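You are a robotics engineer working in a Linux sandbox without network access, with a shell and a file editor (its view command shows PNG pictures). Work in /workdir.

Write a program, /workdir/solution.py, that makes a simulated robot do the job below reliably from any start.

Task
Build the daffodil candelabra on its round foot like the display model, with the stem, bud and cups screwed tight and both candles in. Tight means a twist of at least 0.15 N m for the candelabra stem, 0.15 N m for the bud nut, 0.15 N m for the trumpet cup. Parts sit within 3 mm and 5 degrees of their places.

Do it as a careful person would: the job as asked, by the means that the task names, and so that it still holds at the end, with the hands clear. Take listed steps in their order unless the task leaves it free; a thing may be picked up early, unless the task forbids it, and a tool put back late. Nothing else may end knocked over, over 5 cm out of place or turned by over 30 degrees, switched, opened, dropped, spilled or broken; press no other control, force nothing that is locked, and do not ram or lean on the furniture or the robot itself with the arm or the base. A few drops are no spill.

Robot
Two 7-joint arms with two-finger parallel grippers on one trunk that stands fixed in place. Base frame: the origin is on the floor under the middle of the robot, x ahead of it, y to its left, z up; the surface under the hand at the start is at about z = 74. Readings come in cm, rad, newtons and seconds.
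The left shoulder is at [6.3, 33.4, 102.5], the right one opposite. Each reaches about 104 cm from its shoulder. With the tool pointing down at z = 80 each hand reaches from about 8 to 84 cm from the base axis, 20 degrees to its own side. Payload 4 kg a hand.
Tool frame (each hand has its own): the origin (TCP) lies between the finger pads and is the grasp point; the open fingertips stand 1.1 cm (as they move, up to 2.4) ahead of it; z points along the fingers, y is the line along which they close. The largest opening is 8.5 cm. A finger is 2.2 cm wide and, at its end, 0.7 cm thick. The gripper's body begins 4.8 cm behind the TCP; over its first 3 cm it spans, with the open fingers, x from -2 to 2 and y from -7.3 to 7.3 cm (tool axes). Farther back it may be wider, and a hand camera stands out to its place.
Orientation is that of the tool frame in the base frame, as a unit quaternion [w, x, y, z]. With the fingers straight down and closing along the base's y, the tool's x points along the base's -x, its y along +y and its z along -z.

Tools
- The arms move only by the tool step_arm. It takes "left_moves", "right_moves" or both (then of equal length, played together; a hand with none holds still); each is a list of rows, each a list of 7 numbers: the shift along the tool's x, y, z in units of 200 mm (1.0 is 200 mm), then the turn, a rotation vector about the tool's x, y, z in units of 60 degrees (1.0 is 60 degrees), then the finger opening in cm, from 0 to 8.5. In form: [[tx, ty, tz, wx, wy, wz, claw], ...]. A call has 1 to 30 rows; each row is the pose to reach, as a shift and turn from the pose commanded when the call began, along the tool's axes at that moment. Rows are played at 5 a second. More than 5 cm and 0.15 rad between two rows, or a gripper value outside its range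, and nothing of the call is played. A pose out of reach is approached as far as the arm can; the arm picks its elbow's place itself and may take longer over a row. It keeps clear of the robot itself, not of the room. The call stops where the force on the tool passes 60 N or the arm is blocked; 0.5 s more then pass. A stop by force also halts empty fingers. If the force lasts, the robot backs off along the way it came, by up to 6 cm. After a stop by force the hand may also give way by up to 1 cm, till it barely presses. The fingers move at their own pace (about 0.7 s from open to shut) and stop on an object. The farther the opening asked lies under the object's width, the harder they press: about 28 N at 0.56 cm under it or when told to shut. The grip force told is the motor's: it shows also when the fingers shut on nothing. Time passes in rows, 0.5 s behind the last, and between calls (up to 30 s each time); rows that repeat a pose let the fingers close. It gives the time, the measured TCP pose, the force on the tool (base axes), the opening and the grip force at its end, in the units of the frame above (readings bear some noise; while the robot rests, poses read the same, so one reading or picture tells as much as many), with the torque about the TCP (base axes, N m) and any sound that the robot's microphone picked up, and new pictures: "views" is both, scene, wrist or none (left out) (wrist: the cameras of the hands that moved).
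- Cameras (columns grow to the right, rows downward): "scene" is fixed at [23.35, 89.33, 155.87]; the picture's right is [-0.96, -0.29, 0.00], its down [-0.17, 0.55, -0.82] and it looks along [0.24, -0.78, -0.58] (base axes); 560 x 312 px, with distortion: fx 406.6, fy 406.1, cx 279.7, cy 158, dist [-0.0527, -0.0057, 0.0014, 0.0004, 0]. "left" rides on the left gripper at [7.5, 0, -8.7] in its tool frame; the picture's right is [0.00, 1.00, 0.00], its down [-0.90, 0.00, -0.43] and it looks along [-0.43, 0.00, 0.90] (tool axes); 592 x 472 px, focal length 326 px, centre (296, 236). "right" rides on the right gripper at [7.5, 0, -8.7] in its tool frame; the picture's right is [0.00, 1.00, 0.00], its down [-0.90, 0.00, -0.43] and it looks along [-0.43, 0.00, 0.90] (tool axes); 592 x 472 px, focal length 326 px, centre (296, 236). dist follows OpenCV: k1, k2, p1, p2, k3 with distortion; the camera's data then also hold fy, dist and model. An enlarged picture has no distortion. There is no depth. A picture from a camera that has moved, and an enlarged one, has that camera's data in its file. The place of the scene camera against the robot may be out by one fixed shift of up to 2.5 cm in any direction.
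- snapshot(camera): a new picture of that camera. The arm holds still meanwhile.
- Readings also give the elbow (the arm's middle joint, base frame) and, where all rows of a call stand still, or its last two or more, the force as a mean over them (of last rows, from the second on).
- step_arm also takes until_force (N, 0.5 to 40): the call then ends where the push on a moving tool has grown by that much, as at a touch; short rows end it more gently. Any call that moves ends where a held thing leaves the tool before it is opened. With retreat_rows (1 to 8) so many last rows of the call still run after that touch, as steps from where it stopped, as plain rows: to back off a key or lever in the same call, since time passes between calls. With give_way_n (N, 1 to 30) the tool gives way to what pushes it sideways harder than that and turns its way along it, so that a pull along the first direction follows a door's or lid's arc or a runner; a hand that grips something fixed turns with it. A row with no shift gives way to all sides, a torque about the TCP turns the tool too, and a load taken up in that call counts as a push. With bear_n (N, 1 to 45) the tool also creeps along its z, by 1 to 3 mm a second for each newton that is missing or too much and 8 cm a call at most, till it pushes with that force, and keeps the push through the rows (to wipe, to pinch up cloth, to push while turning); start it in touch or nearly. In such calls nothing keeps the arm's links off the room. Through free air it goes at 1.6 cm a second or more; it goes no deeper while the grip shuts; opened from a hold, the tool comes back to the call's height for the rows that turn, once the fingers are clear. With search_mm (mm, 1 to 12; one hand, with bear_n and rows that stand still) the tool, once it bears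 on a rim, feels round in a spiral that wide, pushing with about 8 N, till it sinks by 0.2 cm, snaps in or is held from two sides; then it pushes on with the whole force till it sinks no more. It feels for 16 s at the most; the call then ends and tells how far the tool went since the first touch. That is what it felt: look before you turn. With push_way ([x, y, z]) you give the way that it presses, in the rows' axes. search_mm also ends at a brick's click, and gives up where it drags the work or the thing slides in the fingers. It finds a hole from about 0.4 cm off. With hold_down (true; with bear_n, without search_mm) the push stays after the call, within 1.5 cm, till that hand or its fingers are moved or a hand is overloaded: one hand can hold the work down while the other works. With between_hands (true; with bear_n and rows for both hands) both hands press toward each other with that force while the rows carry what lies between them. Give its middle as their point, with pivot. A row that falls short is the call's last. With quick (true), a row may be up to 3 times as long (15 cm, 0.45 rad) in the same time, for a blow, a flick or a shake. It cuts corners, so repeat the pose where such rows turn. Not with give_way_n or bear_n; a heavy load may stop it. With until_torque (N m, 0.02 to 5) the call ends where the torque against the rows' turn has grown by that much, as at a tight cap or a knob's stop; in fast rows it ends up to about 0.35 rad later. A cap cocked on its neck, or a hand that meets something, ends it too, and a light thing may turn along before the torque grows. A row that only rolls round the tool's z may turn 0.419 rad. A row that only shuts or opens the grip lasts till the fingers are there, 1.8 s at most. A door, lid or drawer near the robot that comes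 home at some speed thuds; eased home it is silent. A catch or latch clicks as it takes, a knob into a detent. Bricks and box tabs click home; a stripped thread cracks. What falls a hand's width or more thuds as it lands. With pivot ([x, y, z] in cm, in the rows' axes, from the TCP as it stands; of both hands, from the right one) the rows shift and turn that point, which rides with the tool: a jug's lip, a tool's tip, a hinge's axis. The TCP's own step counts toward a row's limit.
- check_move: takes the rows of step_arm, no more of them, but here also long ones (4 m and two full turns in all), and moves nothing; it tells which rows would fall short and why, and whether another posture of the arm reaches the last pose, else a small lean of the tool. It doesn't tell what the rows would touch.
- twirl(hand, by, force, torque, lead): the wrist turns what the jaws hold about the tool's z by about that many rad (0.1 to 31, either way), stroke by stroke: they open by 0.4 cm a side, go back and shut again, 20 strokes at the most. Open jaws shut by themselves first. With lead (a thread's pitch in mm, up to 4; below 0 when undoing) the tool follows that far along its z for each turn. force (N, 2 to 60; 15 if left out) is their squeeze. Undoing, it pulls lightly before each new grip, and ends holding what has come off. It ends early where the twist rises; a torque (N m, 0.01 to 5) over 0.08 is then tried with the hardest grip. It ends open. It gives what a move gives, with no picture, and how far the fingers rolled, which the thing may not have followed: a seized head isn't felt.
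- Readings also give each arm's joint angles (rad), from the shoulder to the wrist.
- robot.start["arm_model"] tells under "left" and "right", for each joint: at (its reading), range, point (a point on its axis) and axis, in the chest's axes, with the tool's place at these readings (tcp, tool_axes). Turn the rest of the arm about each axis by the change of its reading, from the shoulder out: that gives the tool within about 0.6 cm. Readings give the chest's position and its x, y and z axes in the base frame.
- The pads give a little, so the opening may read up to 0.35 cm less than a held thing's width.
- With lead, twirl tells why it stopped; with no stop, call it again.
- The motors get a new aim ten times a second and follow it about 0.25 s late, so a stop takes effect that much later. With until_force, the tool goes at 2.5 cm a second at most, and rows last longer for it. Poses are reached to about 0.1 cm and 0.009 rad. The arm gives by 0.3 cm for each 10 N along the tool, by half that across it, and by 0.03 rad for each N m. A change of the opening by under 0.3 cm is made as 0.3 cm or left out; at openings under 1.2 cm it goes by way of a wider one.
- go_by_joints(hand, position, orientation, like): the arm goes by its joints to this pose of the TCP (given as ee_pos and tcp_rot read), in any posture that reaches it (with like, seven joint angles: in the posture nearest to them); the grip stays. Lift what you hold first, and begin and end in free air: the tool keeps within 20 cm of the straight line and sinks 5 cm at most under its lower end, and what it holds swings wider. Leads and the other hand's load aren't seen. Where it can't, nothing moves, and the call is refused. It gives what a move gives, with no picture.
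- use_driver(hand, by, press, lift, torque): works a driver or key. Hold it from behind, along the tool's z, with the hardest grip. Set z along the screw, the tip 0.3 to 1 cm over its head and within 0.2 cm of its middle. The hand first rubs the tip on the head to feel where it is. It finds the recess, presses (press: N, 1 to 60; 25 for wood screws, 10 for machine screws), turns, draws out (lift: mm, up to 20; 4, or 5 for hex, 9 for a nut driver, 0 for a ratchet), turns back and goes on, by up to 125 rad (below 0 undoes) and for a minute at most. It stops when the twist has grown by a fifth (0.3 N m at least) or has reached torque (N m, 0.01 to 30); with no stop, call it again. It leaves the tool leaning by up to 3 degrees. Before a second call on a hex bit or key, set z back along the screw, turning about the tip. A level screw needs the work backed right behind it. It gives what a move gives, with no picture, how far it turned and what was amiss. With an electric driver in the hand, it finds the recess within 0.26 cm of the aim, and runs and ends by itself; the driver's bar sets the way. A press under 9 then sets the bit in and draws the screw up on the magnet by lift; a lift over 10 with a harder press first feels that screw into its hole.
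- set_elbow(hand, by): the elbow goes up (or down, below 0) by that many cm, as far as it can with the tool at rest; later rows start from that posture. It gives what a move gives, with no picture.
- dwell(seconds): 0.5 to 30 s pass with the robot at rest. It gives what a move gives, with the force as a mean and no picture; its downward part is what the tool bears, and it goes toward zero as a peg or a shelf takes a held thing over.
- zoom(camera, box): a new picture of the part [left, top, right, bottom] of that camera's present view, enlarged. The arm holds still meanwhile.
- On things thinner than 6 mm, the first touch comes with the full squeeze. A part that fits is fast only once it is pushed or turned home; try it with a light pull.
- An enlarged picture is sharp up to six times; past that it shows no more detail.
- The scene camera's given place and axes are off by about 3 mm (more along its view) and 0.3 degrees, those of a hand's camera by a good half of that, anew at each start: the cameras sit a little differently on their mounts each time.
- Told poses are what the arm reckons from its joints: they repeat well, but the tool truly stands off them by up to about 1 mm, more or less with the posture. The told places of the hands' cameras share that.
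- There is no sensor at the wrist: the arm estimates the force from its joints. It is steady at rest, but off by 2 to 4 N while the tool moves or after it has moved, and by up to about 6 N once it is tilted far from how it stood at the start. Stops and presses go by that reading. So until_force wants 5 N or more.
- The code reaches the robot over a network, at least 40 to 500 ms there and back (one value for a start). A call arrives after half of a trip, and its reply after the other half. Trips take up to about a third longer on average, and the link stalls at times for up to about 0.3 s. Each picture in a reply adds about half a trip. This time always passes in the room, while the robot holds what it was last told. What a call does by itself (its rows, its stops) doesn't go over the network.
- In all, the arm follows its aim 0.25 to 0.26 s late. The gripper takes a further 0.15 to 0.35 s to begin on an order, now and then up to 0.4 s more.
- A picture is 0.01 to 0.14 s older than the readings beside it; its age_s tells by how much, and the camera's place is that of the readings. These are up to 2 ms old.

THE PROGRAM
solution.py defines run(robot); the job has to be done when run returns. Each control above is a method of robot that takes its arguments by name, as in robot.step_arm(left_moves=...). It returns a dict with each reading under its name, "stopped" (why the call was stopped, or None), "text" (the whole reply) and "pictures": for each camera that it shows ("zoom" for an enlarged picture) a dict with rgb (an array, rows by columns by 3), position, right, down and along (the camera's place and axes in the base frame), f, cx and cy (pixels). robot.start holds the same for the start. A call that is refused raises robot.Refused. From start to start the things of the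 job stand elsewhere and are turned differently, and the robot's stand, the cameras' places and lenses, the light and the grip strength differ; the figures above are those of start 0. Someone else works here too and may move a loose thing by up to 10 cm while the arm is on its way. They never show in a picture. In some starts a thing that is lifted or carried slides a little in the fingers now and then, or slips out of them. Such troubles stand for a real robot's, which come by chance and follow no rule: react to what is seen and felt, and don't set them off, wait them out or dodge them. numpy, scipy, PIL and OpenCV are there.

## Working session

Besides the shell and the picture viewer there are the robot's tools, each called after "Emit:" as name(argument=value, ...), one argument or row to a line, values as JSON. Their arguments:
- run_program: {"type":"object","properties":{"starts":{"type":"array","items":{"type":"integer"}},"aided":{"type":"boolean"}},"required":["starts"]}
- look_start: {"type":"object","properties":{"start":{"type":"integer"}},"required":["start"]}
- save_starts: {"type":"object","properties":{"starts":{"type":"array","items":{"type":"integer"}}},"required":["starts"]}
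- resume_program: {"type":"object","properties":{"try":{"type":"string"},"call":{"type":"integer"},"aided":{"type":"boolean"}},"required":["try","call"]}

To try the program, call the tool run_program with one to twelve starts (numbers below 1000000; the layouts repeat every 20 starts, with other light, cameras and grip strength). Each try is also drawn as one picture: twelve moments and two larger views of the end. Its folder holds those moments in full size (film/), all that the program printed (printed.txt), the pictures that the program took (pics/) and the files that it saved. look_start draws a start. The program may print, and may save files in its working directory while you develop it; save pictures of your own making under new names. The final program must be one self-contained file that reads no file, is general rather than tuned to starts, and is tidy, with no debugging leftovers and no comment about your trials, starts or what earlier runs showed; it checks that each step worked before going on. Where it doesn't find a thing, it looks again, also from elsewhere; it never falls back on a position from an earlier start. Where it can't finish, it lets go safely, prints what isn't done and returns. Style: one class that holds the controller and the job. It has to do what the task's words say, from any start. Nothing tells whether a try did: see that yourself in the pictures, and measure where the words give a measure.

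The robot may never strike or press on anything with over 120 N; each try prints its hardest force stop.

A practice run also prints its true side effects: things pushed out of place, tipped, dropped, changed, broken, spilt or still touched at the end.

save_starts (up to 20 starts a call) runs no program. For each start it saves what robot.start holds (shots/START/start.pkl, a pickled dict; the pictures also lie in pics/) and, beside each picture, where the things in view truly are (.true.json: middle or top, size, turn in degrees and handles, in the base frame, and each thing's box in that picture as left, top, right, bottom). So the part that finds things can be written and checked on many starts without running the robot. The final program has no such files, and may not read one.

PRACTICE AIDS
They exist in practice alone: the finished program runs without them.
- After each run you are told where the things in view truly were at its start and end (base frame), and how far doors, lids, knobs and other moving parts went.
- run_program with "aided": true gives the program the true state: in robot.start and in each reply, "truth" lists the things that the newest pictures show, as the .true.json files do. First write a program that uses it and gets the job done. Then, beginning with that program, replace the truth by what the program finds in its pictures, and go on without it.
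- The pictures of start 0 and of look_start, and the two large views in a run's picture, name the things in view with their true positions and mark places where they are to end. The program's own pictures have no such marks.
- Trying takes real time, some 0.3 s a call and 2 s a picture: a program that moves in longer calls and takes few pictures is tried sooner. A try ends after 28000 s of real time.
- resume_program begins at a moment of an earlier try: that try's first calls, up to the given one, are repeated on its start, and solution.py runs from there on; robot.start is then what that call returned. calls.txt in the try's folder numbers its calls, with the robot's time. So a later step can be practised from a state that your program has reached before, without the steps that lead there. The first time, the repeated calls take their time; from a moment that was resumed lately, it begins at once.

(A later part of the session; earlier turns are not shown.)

Emit:
run_program(
  starts=[160,161,162,163,164,165,166,168,169,171,173,178],
  aided=true,
)

```text
start 160: the program ran to its end; ended at 1473 s after 969 calls; force stops 0; side effects: none; picture: runs/034_start160/film.png
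truly, at the start (base frame, cm): candelabra foot middle [37.6, -6.1, 76.3], turned 48.0 degrees; leaf collar middle [39.2, 6.5, 76.3], turned -20.0 degrees; candelabra arm middle [51.5, 18.5, 78.6], turned -75.0 degrees; petal ring middle [34.6, -25.0, 77.0], turned -97.0 degrees; lilac candle middle [60.3, -17.4, 79.8], turned -71.0 degrees; petal ring middle [33.5, -34.5, 77.0], turned -97.0 degrees; lilac candle middle [62.5, -23.6, 79.8], turned -71.0 degrees; candelabra stem middle [40.3, 23.2, 80.8], turned -75.0 degrees; bud nut middle [42.0, -47.0, 75.3], turned -10.0 degrees; trumpet cup middle [53.6, 0.1, 75.9], turned -36.0 degrees; trumpet cup middle [61.0, -37.0, 75.9], turned -158.0 degrees; parts board middle [47.1, 17.3, 76.4], turned -75.0 degrees; parts board middle [38.3, -32.5, 75.5], turned -97.0 degrees; finished display model middle [78.7, -9.9, 92.1], turned -112.0 degrees; candle block middle [61.4, -20.5, 75.3], turned -71.0 degrees; display riser middle [78.7, -9.9, 76.5], turned -112.0 degrees
truly, at the end (base frame, cm): candelabra foot middle [37.6, -6.7, 76.3], turned 46.0 degrees; leaf collar middle [37.7, -6.7, 78.5], turned -32.0 degrees; candelabra arm middle [37.5, -6.7, 87.1], turned -35.0 degrees; petal ring middle [31.0, -2.1, 88.7], turned -35.0 degrees; lilac candle middle [44.1, -11.2, 95.1], turned -60.0 degrees; petal ring middle [44.2, -11.2, 88.7], turned -95.0 degrees; lilac candle middle [30.9, -2.1, 95.1], turned -32.0 degrees; candelabra stem middle [37.6, -6.7, 83.2], turned -133.0 degrees; bud nut middle [37.6, -6.7, 89.8], turned 123.0 degrees; trumpet cup middle [44.1, -11.2, 90.7], turned -67.0 degrees; trumpet cup middle [30.9, -2.1, 90.7], turned -130.0 degrees; parts board middle [38.3, -32.5, 75.5], turned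 -97.0 degrees
bud: it slipped out of the fingers
bud: it slipped out of the fingers
stem: tightened with 0.39 N m
bud: tightened with 0.54 N m
cup 1: it slipped out of the fingers
cup 1: tightened with 0.33 N m
cup 2: tightened with 0.42 N m
The candelabra is built.

start 161: the program ran to its end; ended at 1402 s after 942 calls; force stops 0; side effects: none; picture: runs/034_start161/film.png
truly, at the start (base frame, cm): candelabra foot middle [47.8, 5.9, 76.3], turned 81.0 degrees; leaf collar middle [24.9, 36.4, 76.1], turned 49.0 degrees; candelabra arm middle [50.7, 29.4, 78.6], turned -108.0 degrees; petal ring middle [31.3, -10.9, 77.0], turned -89.0 degrees; lilac candle middle [53.1, -6.1, 79.8], turned -76.0 degrees; petal ring middle [31.4, -20.4, 77.0], turned -89.0 degrees; lilac candle middle [54.7, -12.6, 79.8], turned -76.0 degrees; candelabra stem middle [43.9, 39.4, 80.8], turned -108.0 degrees; bud nut middle [52.8, -25.9, 75.2], turned -64.0 degrees; trumpet cup middle [39.1, -23.5, 77.3], turned 163.0 degrees; trumpet cup middle [29.6, 1.0, 75.9], turned 34.0 degrees; candle block middle [53.9, -9.3, 75.3], turned -76.0 degrees; finished display model middle [71.5, -0.1, 92.1], turned -110.0 degrees; parts board middle [35.9, -17.8, 75.5], turned -89.0 degrees; parts board middle [46.4, 30.8, 76.4], turned -108.0 degrees; display riser middle [71.5, -0.1, 76.5], turned -110.0 degrees
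truly, at the end (base frame, cm): candelabra foot middle [47.6, 4.8, 76.3], turned 79.0 degrees; leaf collar middle [47.7, 4.9, 78.5], turned -50.0 degrees; candelabra arm middle [47.7, 4.8, 87.1], turned 135.0 degrees; petal ring middle [42.0, 10.4, 88.7], turned -45.0 degrees; lilac candle middle [53.4, -0.8, 95.1], turned -132.0 degrees; petal ring middle [53.4, -0.8, 88.7], turned -44.0 degrees; lilac candle middle [42.0, 10.5, 95.1], turned -62.0 degrees; candelabra stem middle [47.6, 4.8, 83.2], turned -158.0 degrees; bud nut middle [47.6, 4.8, 89.8], turned -25.0 degrees; trumpet cup middle [53.3, -0.9, 90.7], turned 159.0 degrees; trumpet cup middle [42.0, 10.5, 90.7], turned 25.0 degrees; parts board middle [46.4, 30.8, 76.4], turned -108.0 degrees
stem: tightened with 0.23 N m
bud: tightened with 0.28 N m
cup 1: tightened with 0.32 N m
cup 2: tightened with 0.32 N m
The candelabra is built.

start 162: the program ran to its end; ended at 1571 s after 904 calls; force stops 0; side effects: none; picture: runs/034_start162/film.png
truly, at the start (base frame, cm): candelabra foot middle [51.4, 13.4, 76.3], turned -180.0 degrees; leaf collar middle [63.1, 9.2, 76.1], turned 92.0 degrees; candelabra arm middle [46.7, 34.4, 78.6], turned -93.0 degrees; petal ring middle [44.4, -10.5, 77.0], turned -109.0 degrees; lilac candle middle [68.7, -3.1, 79.8], turned -96.0 degrees; petal ring middle [41.2, -19.5, 77.0], turned -109.0 degrees; lilac candle middle [68.0, -9.7, 79.8], turned -96.0 degrees; candelabra stem middle [37.6, 42.5, 80.8], turned -93.0 degrees; bud nut middle [40.1, -33.1, 75.3], turned 29.0 degrees; trumpet cup middle [36.2, 6.0, 75.9], turned 160.0 degrees; trumpet cup middle [51.0, -14.1, 77.3], turned -96.0 degrees; parts board middle [46.3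, -18.6, 75.5], turned -109.0 degrees; parts board middle [42.2, 34.7, 76.4], turned -93.0 degrees; candle block middle [68.3, -6.4, 75.3], turned -96.0 degrees; finished display model middle [79.2, 20.5, 92.1], turned -93.0 degrees; display riser middle [79.2, 20.5, 76.5], turned -93.0 degrees
truly, at the end (base frame, cm): candelabra foot middle [51.7, 9.2, 76.3], turned -178.0 degrees; leaf collar middle [51.7, 9.2, 78.5], turned -151.0 degrees; candelabra arm middle [51.7, 9.2, 87.1], turned -148.0 degrees; petal ring middle [58.6, 13.4, 88.7], turned -28.0 degrees; lilac candle middle [44.9, 5.0, 95.1], turned -87.0 degrees; petal ring middle [44.9, 5.0, 88.7], turned -89.0 degrees; lilac candle middle [58.6, 13.3, 95.1], turned -73.0 degrees; candelabra stem middle [51.7, 9.2, 83.2], turned -148.0 degrees; bud nut middle [51.7, 9.2, 89.8], turned 77.0 degrees; trumpet cup middle [58.5, 13.4, 90.7], turned 161.0 degrees; trumpet cup middle [44.9, 5.0, 90.7], turned -102.0 degrees; parts board middle [42.2, 34.7, 76.4], turned -93.0 degrees
stem: tightened with 0.30 N m
bud: tightened with 0.29 N m
cup 1: tightened with 0.41 N m
cup 2: tightened with 0.34 N m
The candelabra is built.

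start 163: the program ran to its end; ended at 1871 s after 1075 calls; force stops 0; side effects: none; picture: runs/034_start163/film.png
truly, at the start (base frame, cm): candelabra foot middle [45.0, 2.3, 76.3], turned -6.0 degrees; leaf collar middle [32.1, 11.8, 76.1], turned -74.0 degrees; candelabra arm middle [46.8, 25.3, 78.6], turned -88.0 degrees; petal ring middle [35.2, -14.4, 77.0], turned -89.0 degrees; lilac candle middle [54.7, -17.8, 79.8], turned -85.0 degrees; petal ring middle [35.3, -23.9, 77.0], turned -89.0 degrees; lilac candle middle [55.3, -24.4, 79.8], turned -85.0 degrees; candelabra stem middle [37.1, 32.5, 80.8], turned -88.0 degrees; bud nut middle [54.9, -35.1, 75.2], turned 55.0 degrees; trumpet cup middle [54.4, -9.8, 75.9], turned 166.0 degrees; trumpet cup middle [27.8, -28.4, 75.9], turned -60.0 degrees; finished display model middle [70.7, -5.5, 92.1], turned -110.0 degrees; parts board middle [39.8, -21.4, 75.5], turned -89.0 degrees; candle block middle [55.0, -21.1, 75.3], turned -85.0 degrees; display riser middle [70.7, -5.5, 76.5], turned -110.0 degrees; parts board middle [42.3, 25.2, 76.4], turned -88.0 degrees
truly, at the end (base frame, cm): candelabra foot middle [45.3, 2.6, 76.3], turned -6.0 degrees; leaf collar middle [45.3, 2.7, 78.5], turned -166.0 degrees; candelabra arm middle [45.3, 2.6, 87.1], turned -171.0 degrees; petal ring middle [37.5, 1.3, 88.7], turned -110.0 degrees; lilac candle middle [37.5, 1.3, 95.1], turned -41.0 degrees; petal ring middle [53.3, 3.9, 88.7], turned 9.0 degrees; lilac candle middle [53.3, 3.9, 95.1], turned -48.0 degrees; candelabra stem middle [45.3, 2.6, 83.2], turned -145.0 degrees; bud nut middle [45.3, 2.6, 89.8], turned -89.0 degrees; trumpet cup middle [53.2, 3.9, 90.7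], turned 155.0 degrees; trumpet cup middle [37.4, 1.3, 90.7], turned -71.0 degrees; parts board middle [42.3, 25.2, 76.4], turned -88.0 degrees; candle block middle [54.9, -21.1, 75.3], turned -85.0 degrees
bud: it is no longer where it was
stem: tightened with 0.38 N m
arm: it slipped out of the fingers
bud: tightened with 0.33 N m
cup 1: tightened with 0.28 N m
cup 2: it slipped out of the fingers
cup 2: tightened with 0.45 N m
The candelabra is built.

start 164: the program ran to its end; ended at 1324 s after 901 calls; force stops 0; side effects: none; picture: runs/034_start164/film.png
truly, at the start (base frame, cm): candelabra foot middle [51.9, 2.2, 76.3], turned 95.0 degrees; leaf collar middle [35.4, 25.9, 77.5], turned -45.0 degrees; candelabra arm middle [41.3, 32.4, 78.6], turned -79.0 degrees; petal ring middle [29.8, -4.3, 77.0], turned -94.0 degrees; lilac candle middle [56.4, -10.7, 79.8], turned -98.0 degrees; petal ring middle [29.1, -13.8, 77.0], turned -94.0 degrees; lilac candle middle [55.5, -17.2, 79.8], turned -98.0 degrees; candelabra stem middle [30.6, 37.9, 80.8], turned -79.0 degrees; bud nut middle [46.6, -16.6, 75.3], turned -69.0 degrees; trumpet cup middle [23.1, -21.5, 75.9], turned -100.0 degrees; trumpet cup middle [36.8, 7.1, 75.9], turned 73.0 degrees; candle block middle [55.9, -14.0, 75.3], turned -98.0 degrees; finished display model middle [70.1, -0.9, 92.1], turned -78.0 degrees; parts board middle [33.8, -11.7, 75.5], turned -94.0 degrees; parts board middle [36.9, 31.5, 76.4], turned -79.0 degrees; display riser middle [70.1, -0.9, 76.5], turned -78.0 degrees
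truly, at the end (base frame, cm): candelabra foot middle [51.9, 1.2, 76.3], turned 96.0 degrees; leaf collar middle [51.9, 1.1, 78.5], turned -31.0 degrees; candelabra arm middle [51.9, 1.2, 87.1], turned -32.0 degrees; petal ring middle [58.7, -3.0, 88.7], turned 27.0 degrees; lilac candle middle [58.7, -3.0, 95.1], turned -89.0 degrees; petal ring middle [45.2, 5.5, 88.7], turned -93.0 degrees; lilac candle middle [45.2, 5.6, 95.1], turned -79.0 degrees; candelabra stem middle [51.9, 1.2, 83.2], turned -175.0 degrees; bud nut middle [51.9, 1.2, 89.8], turned -98.0 degrees; trumpet cup middle [45.1, 5.5, 90.7], turned -143.0 degrees; trumpet cup middle [58.6, -3.1, 90.7], turned -47.0 degrees; parts board middle [36.9, 31.5, 76.4], turned -79.0 degrees
stem: tightened with 0.26 N m
bud: tightened with 0.36 N m
cup 1: tightened with 0.47 N m
cup 2: tightened with 0.33 N m
The candelabra is built.

start 165: the program ran to its end; ended at 1486 s after 984 calls; force stops 0; side effects: none; picture: runs/034_start165/film.png
truly, at the start (base frame, cm): candelabra foot middle [39.3, 12.3, 76.3], turned 86.0 degrees; leaf collar middle [37.2, 50.4, 76.1], turned -166.0 degrees; candelabra arm middle [43.8, 36.3, 78.6], turned -90.0 degrees; petal ring middle [40.4, -1.8, 77.0], turned -94.0 degrees; lilac candle middle [60.1, -2.5, 79.8], turned -58.0 degrees; petal ring middle [39.8, -11.3, 77.0], turned -94.0 degrees; lilac candle middle [63.6, -8.0, 79.8], turned -58.0 degrees; candelabra stem middle [34.3, 43.8, 80.8], turned -90.0 degrees; bud nut middle [48.4, -22.6, 75.3], turned -76.0 degrees; trumpet cup middle [58.1, 6.8, 75.9], turned -136.0 degrees; trumpet cup middle [33.0, -14.8, 75.9], turned -148.0 degrees; finished display model middle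 [75.1, 19.9, 92.1], turned -107.0 degrees; parts board middle [44.5, -9.1, 75.5], turned -94.0 degrees; parts board middle [39.3, 36.3, 76.4], turned -90.0 degrees; display riser middle [75.1, 19.9, 76.5], turned -107.0 degrees; candle block middle [61.8, -5.3, 75.3], turned -58.0 degrees
truly, at the end (base frame, cm): candelabra foot middle [39.2, 11.7, 76.3], turned 84.0 degrees; leaf collar middle [39.1, 11.7, 78.5], turned 162.0 degrees; candelabra arm middle [39.2, 11.7, 87.1], turned 164.0 degrees; petal ring middle [46.9, 9.5, 88.7], turned -77.0 degrees; lilac candle middle [46.9, 9.4, 95.1], turned -49.0 degrees; petal ring middle [31.6, 14.0, 88.7], turned -76.0 degrees; lilac candle middle [31.6, 13.9, 95.1], turned -26.0 degrees; candelabra stem middle [39.2, 11.7, 83.2], turned -165.0 degrees; bud nut middle [39.2, 11.7, 89.8], turned 165.0 degrees; trumpet cup middle [46.9, 9.5, 90.7], turned -154.0 degrees; trumpet cup middle [31.6, 13.9, 90.7], turned 174.0 degrees; parts board middle [39.3, 36.3, 76.4], turned -90.0 degrees; finished display model middle [75.1, 19.9, 92.1], turned -107.0 degrees
stem: tightened with 0.23 N m
bud: tightened with 0.26 N m
cup 1: tightened with 0.34 N m
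cup 2: tightened with 0.32 N m
The candelabra is built.

start 166: the program ran to its end; ended at 1479 s after 954 calls; force stops 0; side effects: none; picture: runs/034_start166/film.png
truly, at the start (base frame, cm): candelabra foot middle [29.9, -6.8, 76.3], turned 120.0 degrees; leaf collar middle [53.7, -3.5, 76.1], turned 79.0 degrees; candelabra arm middle [49.5, 19.6, 78.6], turned -118.0 degrees; petal ring middle [33.7, -26.2, 77.0], turned -88.0 degrees; lilac candle middle [52.0, -17.7, 79.8], turned -84.0 degrees; petal ring middle [34.0, -35.7, 77.0], turned -88.0 degrees; lilac candle middle [52.7, -24.3, 79.8], turned -84.0 degrees; candelabra stem middle [44.7, 30.7, 80.8], turned -118.0 degrees; bud nut middle [62.4, -23.7, 75.2], turned 26.0 degrees; trumpet cup middle [44.1, -46.2, 75.9], turned -140.0 degrees; trumpet cup middle [46.7, -32.9, 77.3], turned 169.0 degrees; parts board middle [38.4, -33.1, 75.5], turned -88.0 degrees; candle block middle [52.4, -21.0, 75.3], turned -84.0 degrees; parts board middle [45.5, 21.7, 76.4], turned -118.0 degrees; finished display model middle [73.1, -6.9, 92.1], turned -92.0 degrees
truly, at the end (base frame, cm): candelabra foot middle [29.6, -7.2, 76.3], turned 119.0 degrees; leaf collar middle [29.6, -7.2, 78.5], turned -11.0 degrees; candelabra arm middle [29.6, -7.2, 87.1], turned 170.0 degrees; petal ring middle [37.6, -8.5, 88.7], turned -70.0 degrees; lilac candle middle [37.5, -8.5, 95.1], turned -71.0 degrees; petal ring middle [21.7, -5.8, 88.7], turned 50.0 degrees; lilac candle middle [21.8, -5.9, 95.1], turned -26.0 degrees; candelabra stem middle [29.6, -7.2, 83.2], turned 169.0 degrees; bud nut middle [29.6, -7.2, 89.8], turned 13.0 degrees; trumpet cup middle [37.5, -8.6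, 90.7], turned -34.0 degrees; trumpet cup middle [21.7, -5.9, 90.7], turned -154.0 degrees; parts board middle [38.4, -33.1, 75.5], turned -88.0 degrees; candle block middle [52.4, -21.0, 75.3], turned -84.0 degrees; parts board middle [45.5, 21.8, 76.4], turned -118.0 degrees
stem: it slipped out of the fingers
stem: tightened with 0.29 N m
arm: it slipped out of the fingers
bud: tightened with 0.42 N m
cup 1: tightened with 0.39 N m
cup 2: tightened with 0.45 N m
The candelabra is built.

start 168: the program ran to its end; ended at 1567 s after 987 calls; force stops 0; side effects: none; picture: runs/034_start168/film.png
truly, at the start (base frame, cm): candelabra foot middle [59.0, 14.6, 76.3], turned -171.0 degrees; leaf collar middle [27.7, -3.2, 76.1], turned -150.0 degrees; candelabra arm middle [43.1, 16.9, 78.6], turned -93.0 degrees; petal ring middle [26.4, -20.8, 77.0], turned -78.0 degrees; lilac candle middle [49.2, -22.7, 79.8], turned -80.0 degrees; petal ring middle [28.4, -30.1, 77.0], turned -78.0 degrees; lilac candle middle [50.3, -29.2, 79.8], turned -80.0 degrees; candelabra stem middle [34.1, 24.9, 80.8], turned -93.0 degrees; bud nut middle [50.0, -37.1, 75.2], turned 86.0 degrees; trumpet cup middle [50.3, -5.8, 75.9], turned -11.0 degrees; trumpet cup middle [53.2, -11.7, 75.9], turned -67.0 degrees; candle block middle [49.7, -25.9, 75.3], turned -80.0 degrees; finished display model middle [69.7, -15.7, 92.1], turned -90.0 degrees; parts board middle [38.7, 17.2, 76.4], turned -93.0 degrees; parts board middle [32.3, -26.7, 75.5], turned -78.0 degrees; display riser middle [69.7, -15.7, 76.5], turned -90.0 degrees
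truly, at the end (base frame, cm): candelabra foot middle [59.8, 15.7, 76.3], turned -172.0 degrees; leaf collar middle [59.8, 15.7, 78.5], turned 177.0 degrees; candelabra arm middle [59.8, 15.8, 87.1], turned 176.0 degrees; petal ring middle [67.7, 15.2, 88.7], turned -4.0 degrees; lilac candle middle [67.8, 15.2, 95.1], turned -46.0 degrees; petal ring middle [51.9, 16.3, 88.7], turned -5.0 degrees; lilac candle middle [51.8, 16.4, 95.1], turned -37.0 degrees; candelabra stem middle [59.8, 15.7, 83.2], turned -171.0 degrees; bud nut middle [59.8, 15.7, 89.8], turned 38.0 degrees; trumpet cup middle [67.8, 15.2, 90.7], turned -8.0 degrees; trumpet cup middle [51.8, 16.3, 90.7], turned -70.0 degrees; candle block middle [49.7, -25.9, 75.3], turned -80.0 degrees; finished display model middle [69.7, -15.7, 92.1], turned -90.0 degrees
stem: tightened with 0.30 N m
arm: it slipped out of the fingers
arm: the candelabra is no longer where it was
arm: the candelabra is no longer where it was
arm: the candelabra is no longer where it was
arm: the candelabra is no longer where it was
arm: the candelabra is no longer where it was
bud: tightened with 0.34 N m
cup 1: tightened with 0.40 N m
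cup 2: tightened with 0.33 N m
The candelabra is built.

start 169: the program ran to its end; ended at 1803 s after 915 calls; force stops 0; side effects: none; picture: runs/034_start169/film.png
truly, at the start (base frame, cm): candelabra foot middle [33.3, -1.8, 76.3], turned 102.0 degrees; leaf collar middle [48.4, -2.5, 76.1], turned 36.0 degrees; candelabra arm middle [44.2, 26.1, 78.6], turned -70.0 degrees; petal ring middle [31.8, -17.7, 77.0], turned -86.0 degrees; lilac candle middle [51.5, -19.3, 79.8], turned -71.0 degrees; petal ring middle [32.4, -27.2, 77.0], turned -86.0 degrees; lilac candle middle [53.6, -25.6, 79.8], turned -71.0 degrees; candelabra stem middle [32.7, 29.9, 80.8], turned -70.0 degrees; bud nut middle [58.1, -10.4, 75.2], turned 166.0 degrees; trumpet cup middle [40.7, -17.1, 77.3], turned -86.0 degrees; trumpet cup middle [60.3, -20.0, 75.9], turned 91.0 degrees; finished display model middle [69.6, 10.7, 92.1], turned -67.0 degrees; display riser middle [69.6, 10.7, 76.5], turned -67.0 degrees; candle block middle [52.5, -22.5, 75.3], turned -71.0 degrees; parts board middle [40.0, 24.6, 76.4], turned -70.0 degrees; parts board middle [36.7, -24.4, 75.5], turned -86.0 degrees
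truly, at the end (base frame, cm): candelabra foot middle [32.9, -2.4, 76.3], turned 103.0 degrees; leaf collar middle [32.9, -2.4, 78.5], turned -15.0 degrees; candelabra arm middle [33.0, -2.4, 87.1], turned -13.0 degrees; petal ring middle [25.3, -0.5, 88.7], turned -13.0 degrees; lilac candle middle [25.3, -0.5, 95.1], turned -36.0 degrees; petal ring middle [40.8, -4.2, 88.7], turned -73.0 degrees; lilac candle middle [40.8, -4.2, 95.1], turned -39.0 degrees; candelabra stem middle [32.9, -2.4, 83.2], turned -126.0 degrees; bud nut middle [32.9, -2.4, 89.8], turned -166.0 degrees; trumpet cup middle [40.8, -4.2, 90.7], turned -88.0 degrees; trumpet cup middle [25.2, -0.5, 90.7], turned 115.0 degrees; candle block middle [52.5, -22.5, 75.3], turned -71.0 degrees; parts board middle [39.9, 24.6, 76.4], turned -70.0 degrees; parts board middle [36.7, -24.4, 75.5], turned -86.0 degrees
stem: tightened with 0.36 N m
bud: tightened with 0.32 N m
cup 1: tightened with 0.46 N m
cup 2: tightened with 0.37 N m
The candelabra is built.

start 171: the program ran to its end; ended at 1406 s after 896 calls; force stops 0; side effects: none; picture: runs/034_start171/film.png
truly, at the start (base frame, cm): candelabra foot middle [34.7, 6.8, 76.3], turned -78.0 degrees; leaf collar middle [67.8, 6.3, 76.1], turned -69.0 degrees; candelabra arm middle [64.1, 22.9, 78.6], turned -76.0 degrees; petal ring middle [45.5, -19.6, 77.0], turned -88.0 degrees; lilac candle middle [70.3, -14.5, 79.8], turned -111.0 degrees; petal ring middle [45.8, -29.0, 77.0], turned -88.0 degrees; lilac candle middle [68.0, -20.7, 79.8], turned -111.0 degrees; candelabra stem middle [53.1, 27.9, 80.8], turned -76.0 degrees; bud nut middle [35.6, -17.2, 75.2], turned -107.0 degrees; trumpet cup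 middle [60.1, -8.8, 75.9], turned 94.0 degrees; trumpet cup middle [60.2, -1.1, 75.9], turned -20.0 degrees; parts board middle [59.8, 21.8, 76.4], turned -76.0 degrees; parts board middle [50.2, -26.4, 75.5], turned -88.0 degrees; candle block middle [69.1, -17.6, 75.3], turned -111.0 degrees; finished display model middle [82.8, -0.9, 92.1], turned -91.0 degrees; display riser middle [82.8, -0.9, 76.5], turned -91.0 degrees
truly, at the end (base frame, cm): candelabra foot middle [34.7, 7.5, 76.3], turned -78.0 degrees; leaf collar middle [34.6, 7.5, 78.5], turned 28.0 degrees; candelabra arm middle [34.7, 7.5, 87.1], turned 29.0 degrees; petal ring middle [27.8, 3.7, 88.7], turned -90.0 degrees; lilac candle middle [27.8, 3.6, 95.1], turned -114.0 degrees; petal ring middle [41.7, 11.4, 88.7], turned -91.0 degrees; lilac candle middle [41.8, 11.4, 95.1], turned -65.0 degrees; candelabra stem middle [34.7, 7.5, 83.2], turned -129.0 degrees; bud nut middle [34.7, 7.5, 89.8], turned -108.0 degrees; trumpet cup middle [41.7, 11.4, 90.7], turned 97.0 degrees; trumpet cup middle [27.8, 3.6, 90.7], turned -62.0 degrees; parts board middle [50.2, -26.4, 75.5], turned -88.0 degrees
stem: tightened with 0.24 N m
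bud: tightened with 0.35 N m
petals 1: the right arm fell short
cup 1: tightened with 0.35 N m
cup 2: tightened with 0.36 N m
The candelabra is built.

start 173: the program ran to its end; ended at 1536 s after 944 calls; force stops 0; side effects: none; picture: runs/034_start173/film.png
truly, at the start (base frame, cm): candelabra foot middle [33.8, -0.5, 76.3], turned -85.0 degrees; leaf collar middle [54.7, 15.2, 76.1], turned 162.0 degrees; candelabra arm middle [35.1, 21.5, 78.6], turned -82.0 degrees; petal ring middle [35.1, -19.4, 77.0], turned -114.0 degrees; lilac candle middle [57.1, -20.8, 79.8], turned -97.0 degrees; petal ring middle [31.3, -28.1, 77.0], turned -114.0 degrees; lilac candle middle [56.4, -27.4, 79.8], turned -97.0 degrees; candelabra stem middle [24.7, 27.7, 80.8], turned -82.0 degrees; trumpet cup middle [50.1, -2.3, 75.9], turned -67.0 degrees; trumpet cup middle [54.7, -9.8, 75.9], turned -139.0 degrees; finished display model middle [71.8, -3.2, 92.1], turned -105.0 degrees; parts board middle [36.4, -27.6, 75.5], turned -114.0 degrees; candle block middle [56.8, -24.1, 75.3], turned -97.0 degrees; parts board middle [30.7, 20.9, 76.4], turned -82.0 degrees; display riser middle [71.8, -3.2, 76.5], turned -105.0 degrees
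truly, at the end (base frame, cm): candelabra foot middle [33.5, -0.9, 76.3], turned -86.0 degrees; leaf collar middle [33.6, -0.9, 78.5], turned 117.0 degrees; candelabra arm middle [33.5, -0.8, 87.1], turned -62.0 degrees; petal ring middle [29.8, 6.2, 88.7], turned -122.0 degrees; lilac candle middle [37.3, -7.8, 95.1], turned -72.0 degrees; petal ring middle [37.3, -7.8, 88.7], turned -122.0 degrees; lilac candle middle [29.7, 6.3, 95.1], turned -38.0 degrees; candelabra stem middle [33.5, -0.9, 83.2], turned 179.0 degrees; bud nut middle [33.5, -0.9, 89.8], turned -27.0 degrees; trumpet cup middle [37.3, -7.9, 90.7], turned -85.0 degrees; trumpet cup middle [29.7, 6.2, 90.7], turned -122.0 degrees; candle block middle [56.8, -24.1, 75.3], turned -97.0 degrees; parts board middle [36.4, -27.6, 75.5], turned -113.0 degrees
stem: tightened with 0.23 N m
bud: tightened with 0.33 N m
cup 1: tightened with 0.40 N m
cup 2: tightened with 0.35 N m
The candelabra is built.

start 178: the program ran to its end; ended at 1558 s after 923 calls; force stops 0; side effects: none; picture: runs/034_start178/film.png
truly, at the start (base frame, cm): candelabra foot middle [43.6, 15.2, 76.3], turned 169.0 degrees; leaf collar middle [35.3, 55.9, 76.1], turned 155.0 degrees; candelabra arm middle [49.4, 41.2, 78.6], turned -96.0 degrees; petal ring middle [45.1, -1.7, 77.0], turned -88.0 degrees; lilac candle middle [73.8, 7.8, 79.8], turned -100.0 degrees; petal ring middle [45.5, -11.2, 77.0], turned -88.0 degrees; lilac candle middle [72.6, 1.3, 79.8], turned -100.0 degrees; candelabra stem middle [40.7, 49.6, 80.8], turned -96.0 degrees; bud nut middle [65.3, -14.5, 75.2], turned -141.0 degrees; trumpet cup middle [50.8, -23.4, 75.9], turned 116.0 degrees; trumpet cup middle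 [37.5, -3.2, 75.9], turned 24.0 degrees; parts board middle [45.0, 41.6, 76.4], turned -96.0 degrees; parts board middle [49.9, -8.5, 75.5], turned -88.0 degrees; finished display model middle [81.2, 27.0, 92.1], turned -88.0 degrees; display riser middle [81.2, 27.0, 76.5], turned -88.0 degrees; candle block middle [73.2, 4.5, 75.3], turned -100.0 degrees
truly, at the end (base frame, cm): candelabra foot middle [44.0, 16.1, 76.3], turned 169.0 degrees; leaf collar middle [44.0, 16.1, 78.5], turned -166.0 degrees; candelabra arm middle [44.0, 16.1, 87.1], turned -167.0 degrees; petal ring middle [36.2, 14.3, 88.7], turned -47.0 degrees; lilac candle middle [36.2, 14.2, 95.1], turned -117.0 degrees; petal ring middle [51.8, 17.9, 88.7], turned -47.0 degrees; lilac candle middle [51.8, 17.9, 95.1], turned -103.0 degrees; candelabra stem middle [44.0, 16.1, 83.2], turned -170.0 degrees; bud nut middle [44.0, 16.1, 89.8], turned 167.0 degrees; trumpet cup middle [36.2, 14.2, 90.7], turned 131.0 degrees; trumpet cup middle [51.7, 17.9, 90.7], turned 20.0 degrees; parts board middle [45.0, 41.6, 76.4], turned -96.0 degrees; finished display model middle [81.2, 27.0, 92.1], turned -88.0 degrees
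stem: tightened with 0.27 N m
bud: tightened with 0.34 N m
cup 1: tightened with 0.32 N m
cup 2: tightened with 0.32 N m
The candelabra is built.
```

```bash
cd /workdir && ls && wc -l src/*.py && diff -r src src_bak_033 && echo same && python dev/tight.py runs/034_* 2>&1 | tail -40
```

```text
build.sh
build_aided.sh
dev
pics
runs
shots
solution.py
src
src_bak_014
src_bak_018
src_bak_021
src_bak_022
src_bak_026
src_bak_033
start0
view
  198 src/10_geometry.py
  215 src/20_parts.py
  234 src/30_vision.py
  536 src/50_control.py
  680 src/60_job.py
 1863 total
same
 tart160 stem: past  12/ 17 foot 0.2, -1 arm   0 | bud: past  24/ 23 foot 0.2,  0 arm  -5 | cup 1: past  23/ 23 foot 0.1,  0 arm  -1 | cup 2: past  26/ 26 foot 0.2,  0 arm  -1
 tart161 stem: past  12/ 12 foot 0.3, -1 arm   0 | bud: past  15/ 15 foot 0.3,  0 arm  -1 | cup 1: past  16/ 16 foot 0.3, -1 arm   0 | cup 2: past  20/ 20 foot 0.2,  0 arm   0
 tart162 stem: past   9/ 13 foot 0.3,  1 arm   0 | bud: past  17/ 17 foot 0.2,  0 arm  -5 | cup 1: past  20/ 21 foot 0.4, -1 arm  -1 | cup 2: past  23/ 24 foot 0.2,  0 arm   0
 tart163 stem: past   9/ 16 foot 0.0,  0 arm   0 | bud: past  20/ 19 foot 0.3,  0 arm  -6 | cup 1: past  21/ 20 foot 0.1,  0 arm  -1 | cup 2: past  25/ 24 foot 0.1,  0 arm  -2
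 tart164 stem: past  11/ 15 foot 0.3,  0 arm   0 | bud: past  19/ 18 foot 0.2,  0 arm  -4 | cup 1: past  25/ 26 foot 0.1,  0 arm   0 | cup 2: past  20/ 21 foot 0.3,  1 arm  -2
 tart165 stem: past   9/ 13 foot 0.1,  0 arm   0 | bud: past  17/ 16 foot 0.1,  0 arm  -4 | cup 1: past  17/ 18 foot 0.1,  0 arm  -1 | cup 2: past  19/ 19 foot 0.3, -1 arm  -2
 tart166 stem: past  18/ 18 foot 0.1,  0 arm   0 | bud: past  24/ 24 foot 0.1,  0 arm  -1 | cup 1: past  25/ 24 foot 0.1,  0 arm   2 | cup 2: past  24/ 24 foot 0.1, -1 arm  -3
 tart168 stem: past  12/ 16 foot 0.4,  1 arm   0 | bud: past  18/ 16 foot 0.6, -1 arm  -4 | cup 1: past  26/ 26 foot 0.2, -1 arm  -1 | cup 2: past  25/ 25 foot 0.4,  0 arm   0
 tart169 stem: past  16/ 17 foot 0.2, -1 arm   0 | bud: past  21/ 21 foot 0.2,  0 arm   0 | cup 1: past  25/ 25 foot 0.2,  0 arm   0 | cup 2: past  21/ 21 foot 0.1,  1 arm  -1
 tart171 stem: past   9/ 12 foot 0.3,  0 arm   0 | bud: past  18/ 17 foot 0.1,  0 arm  -2 | cup 1: past  22/ 22 foot 0.1, -1 arm  -1 | cup 2: past  21/ 21 foot 0.2,  0 arm   0
 tart173 stem: past  15/ 16 foot 0.1,  0 arm   0 | bud: past  18/ 18 foot 0.3, -1 arm  -2 | cup 1: past  22/ 22 foot 0.1,  0 arm   0 | cup 2: past  20/ 20 foot 0.2,  0 arm   0
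 tart178 stem: past  12/ 16 foot 0.2,  0 arm   0 | bud: past  20/ 19 foot 0.4,  0 arm  -3 | cup 1: past  24/ 24 foot 0.2,  0 arm  -1 | cup 2: past  22/ 22 foot 0.2,  0 arm  -1
```

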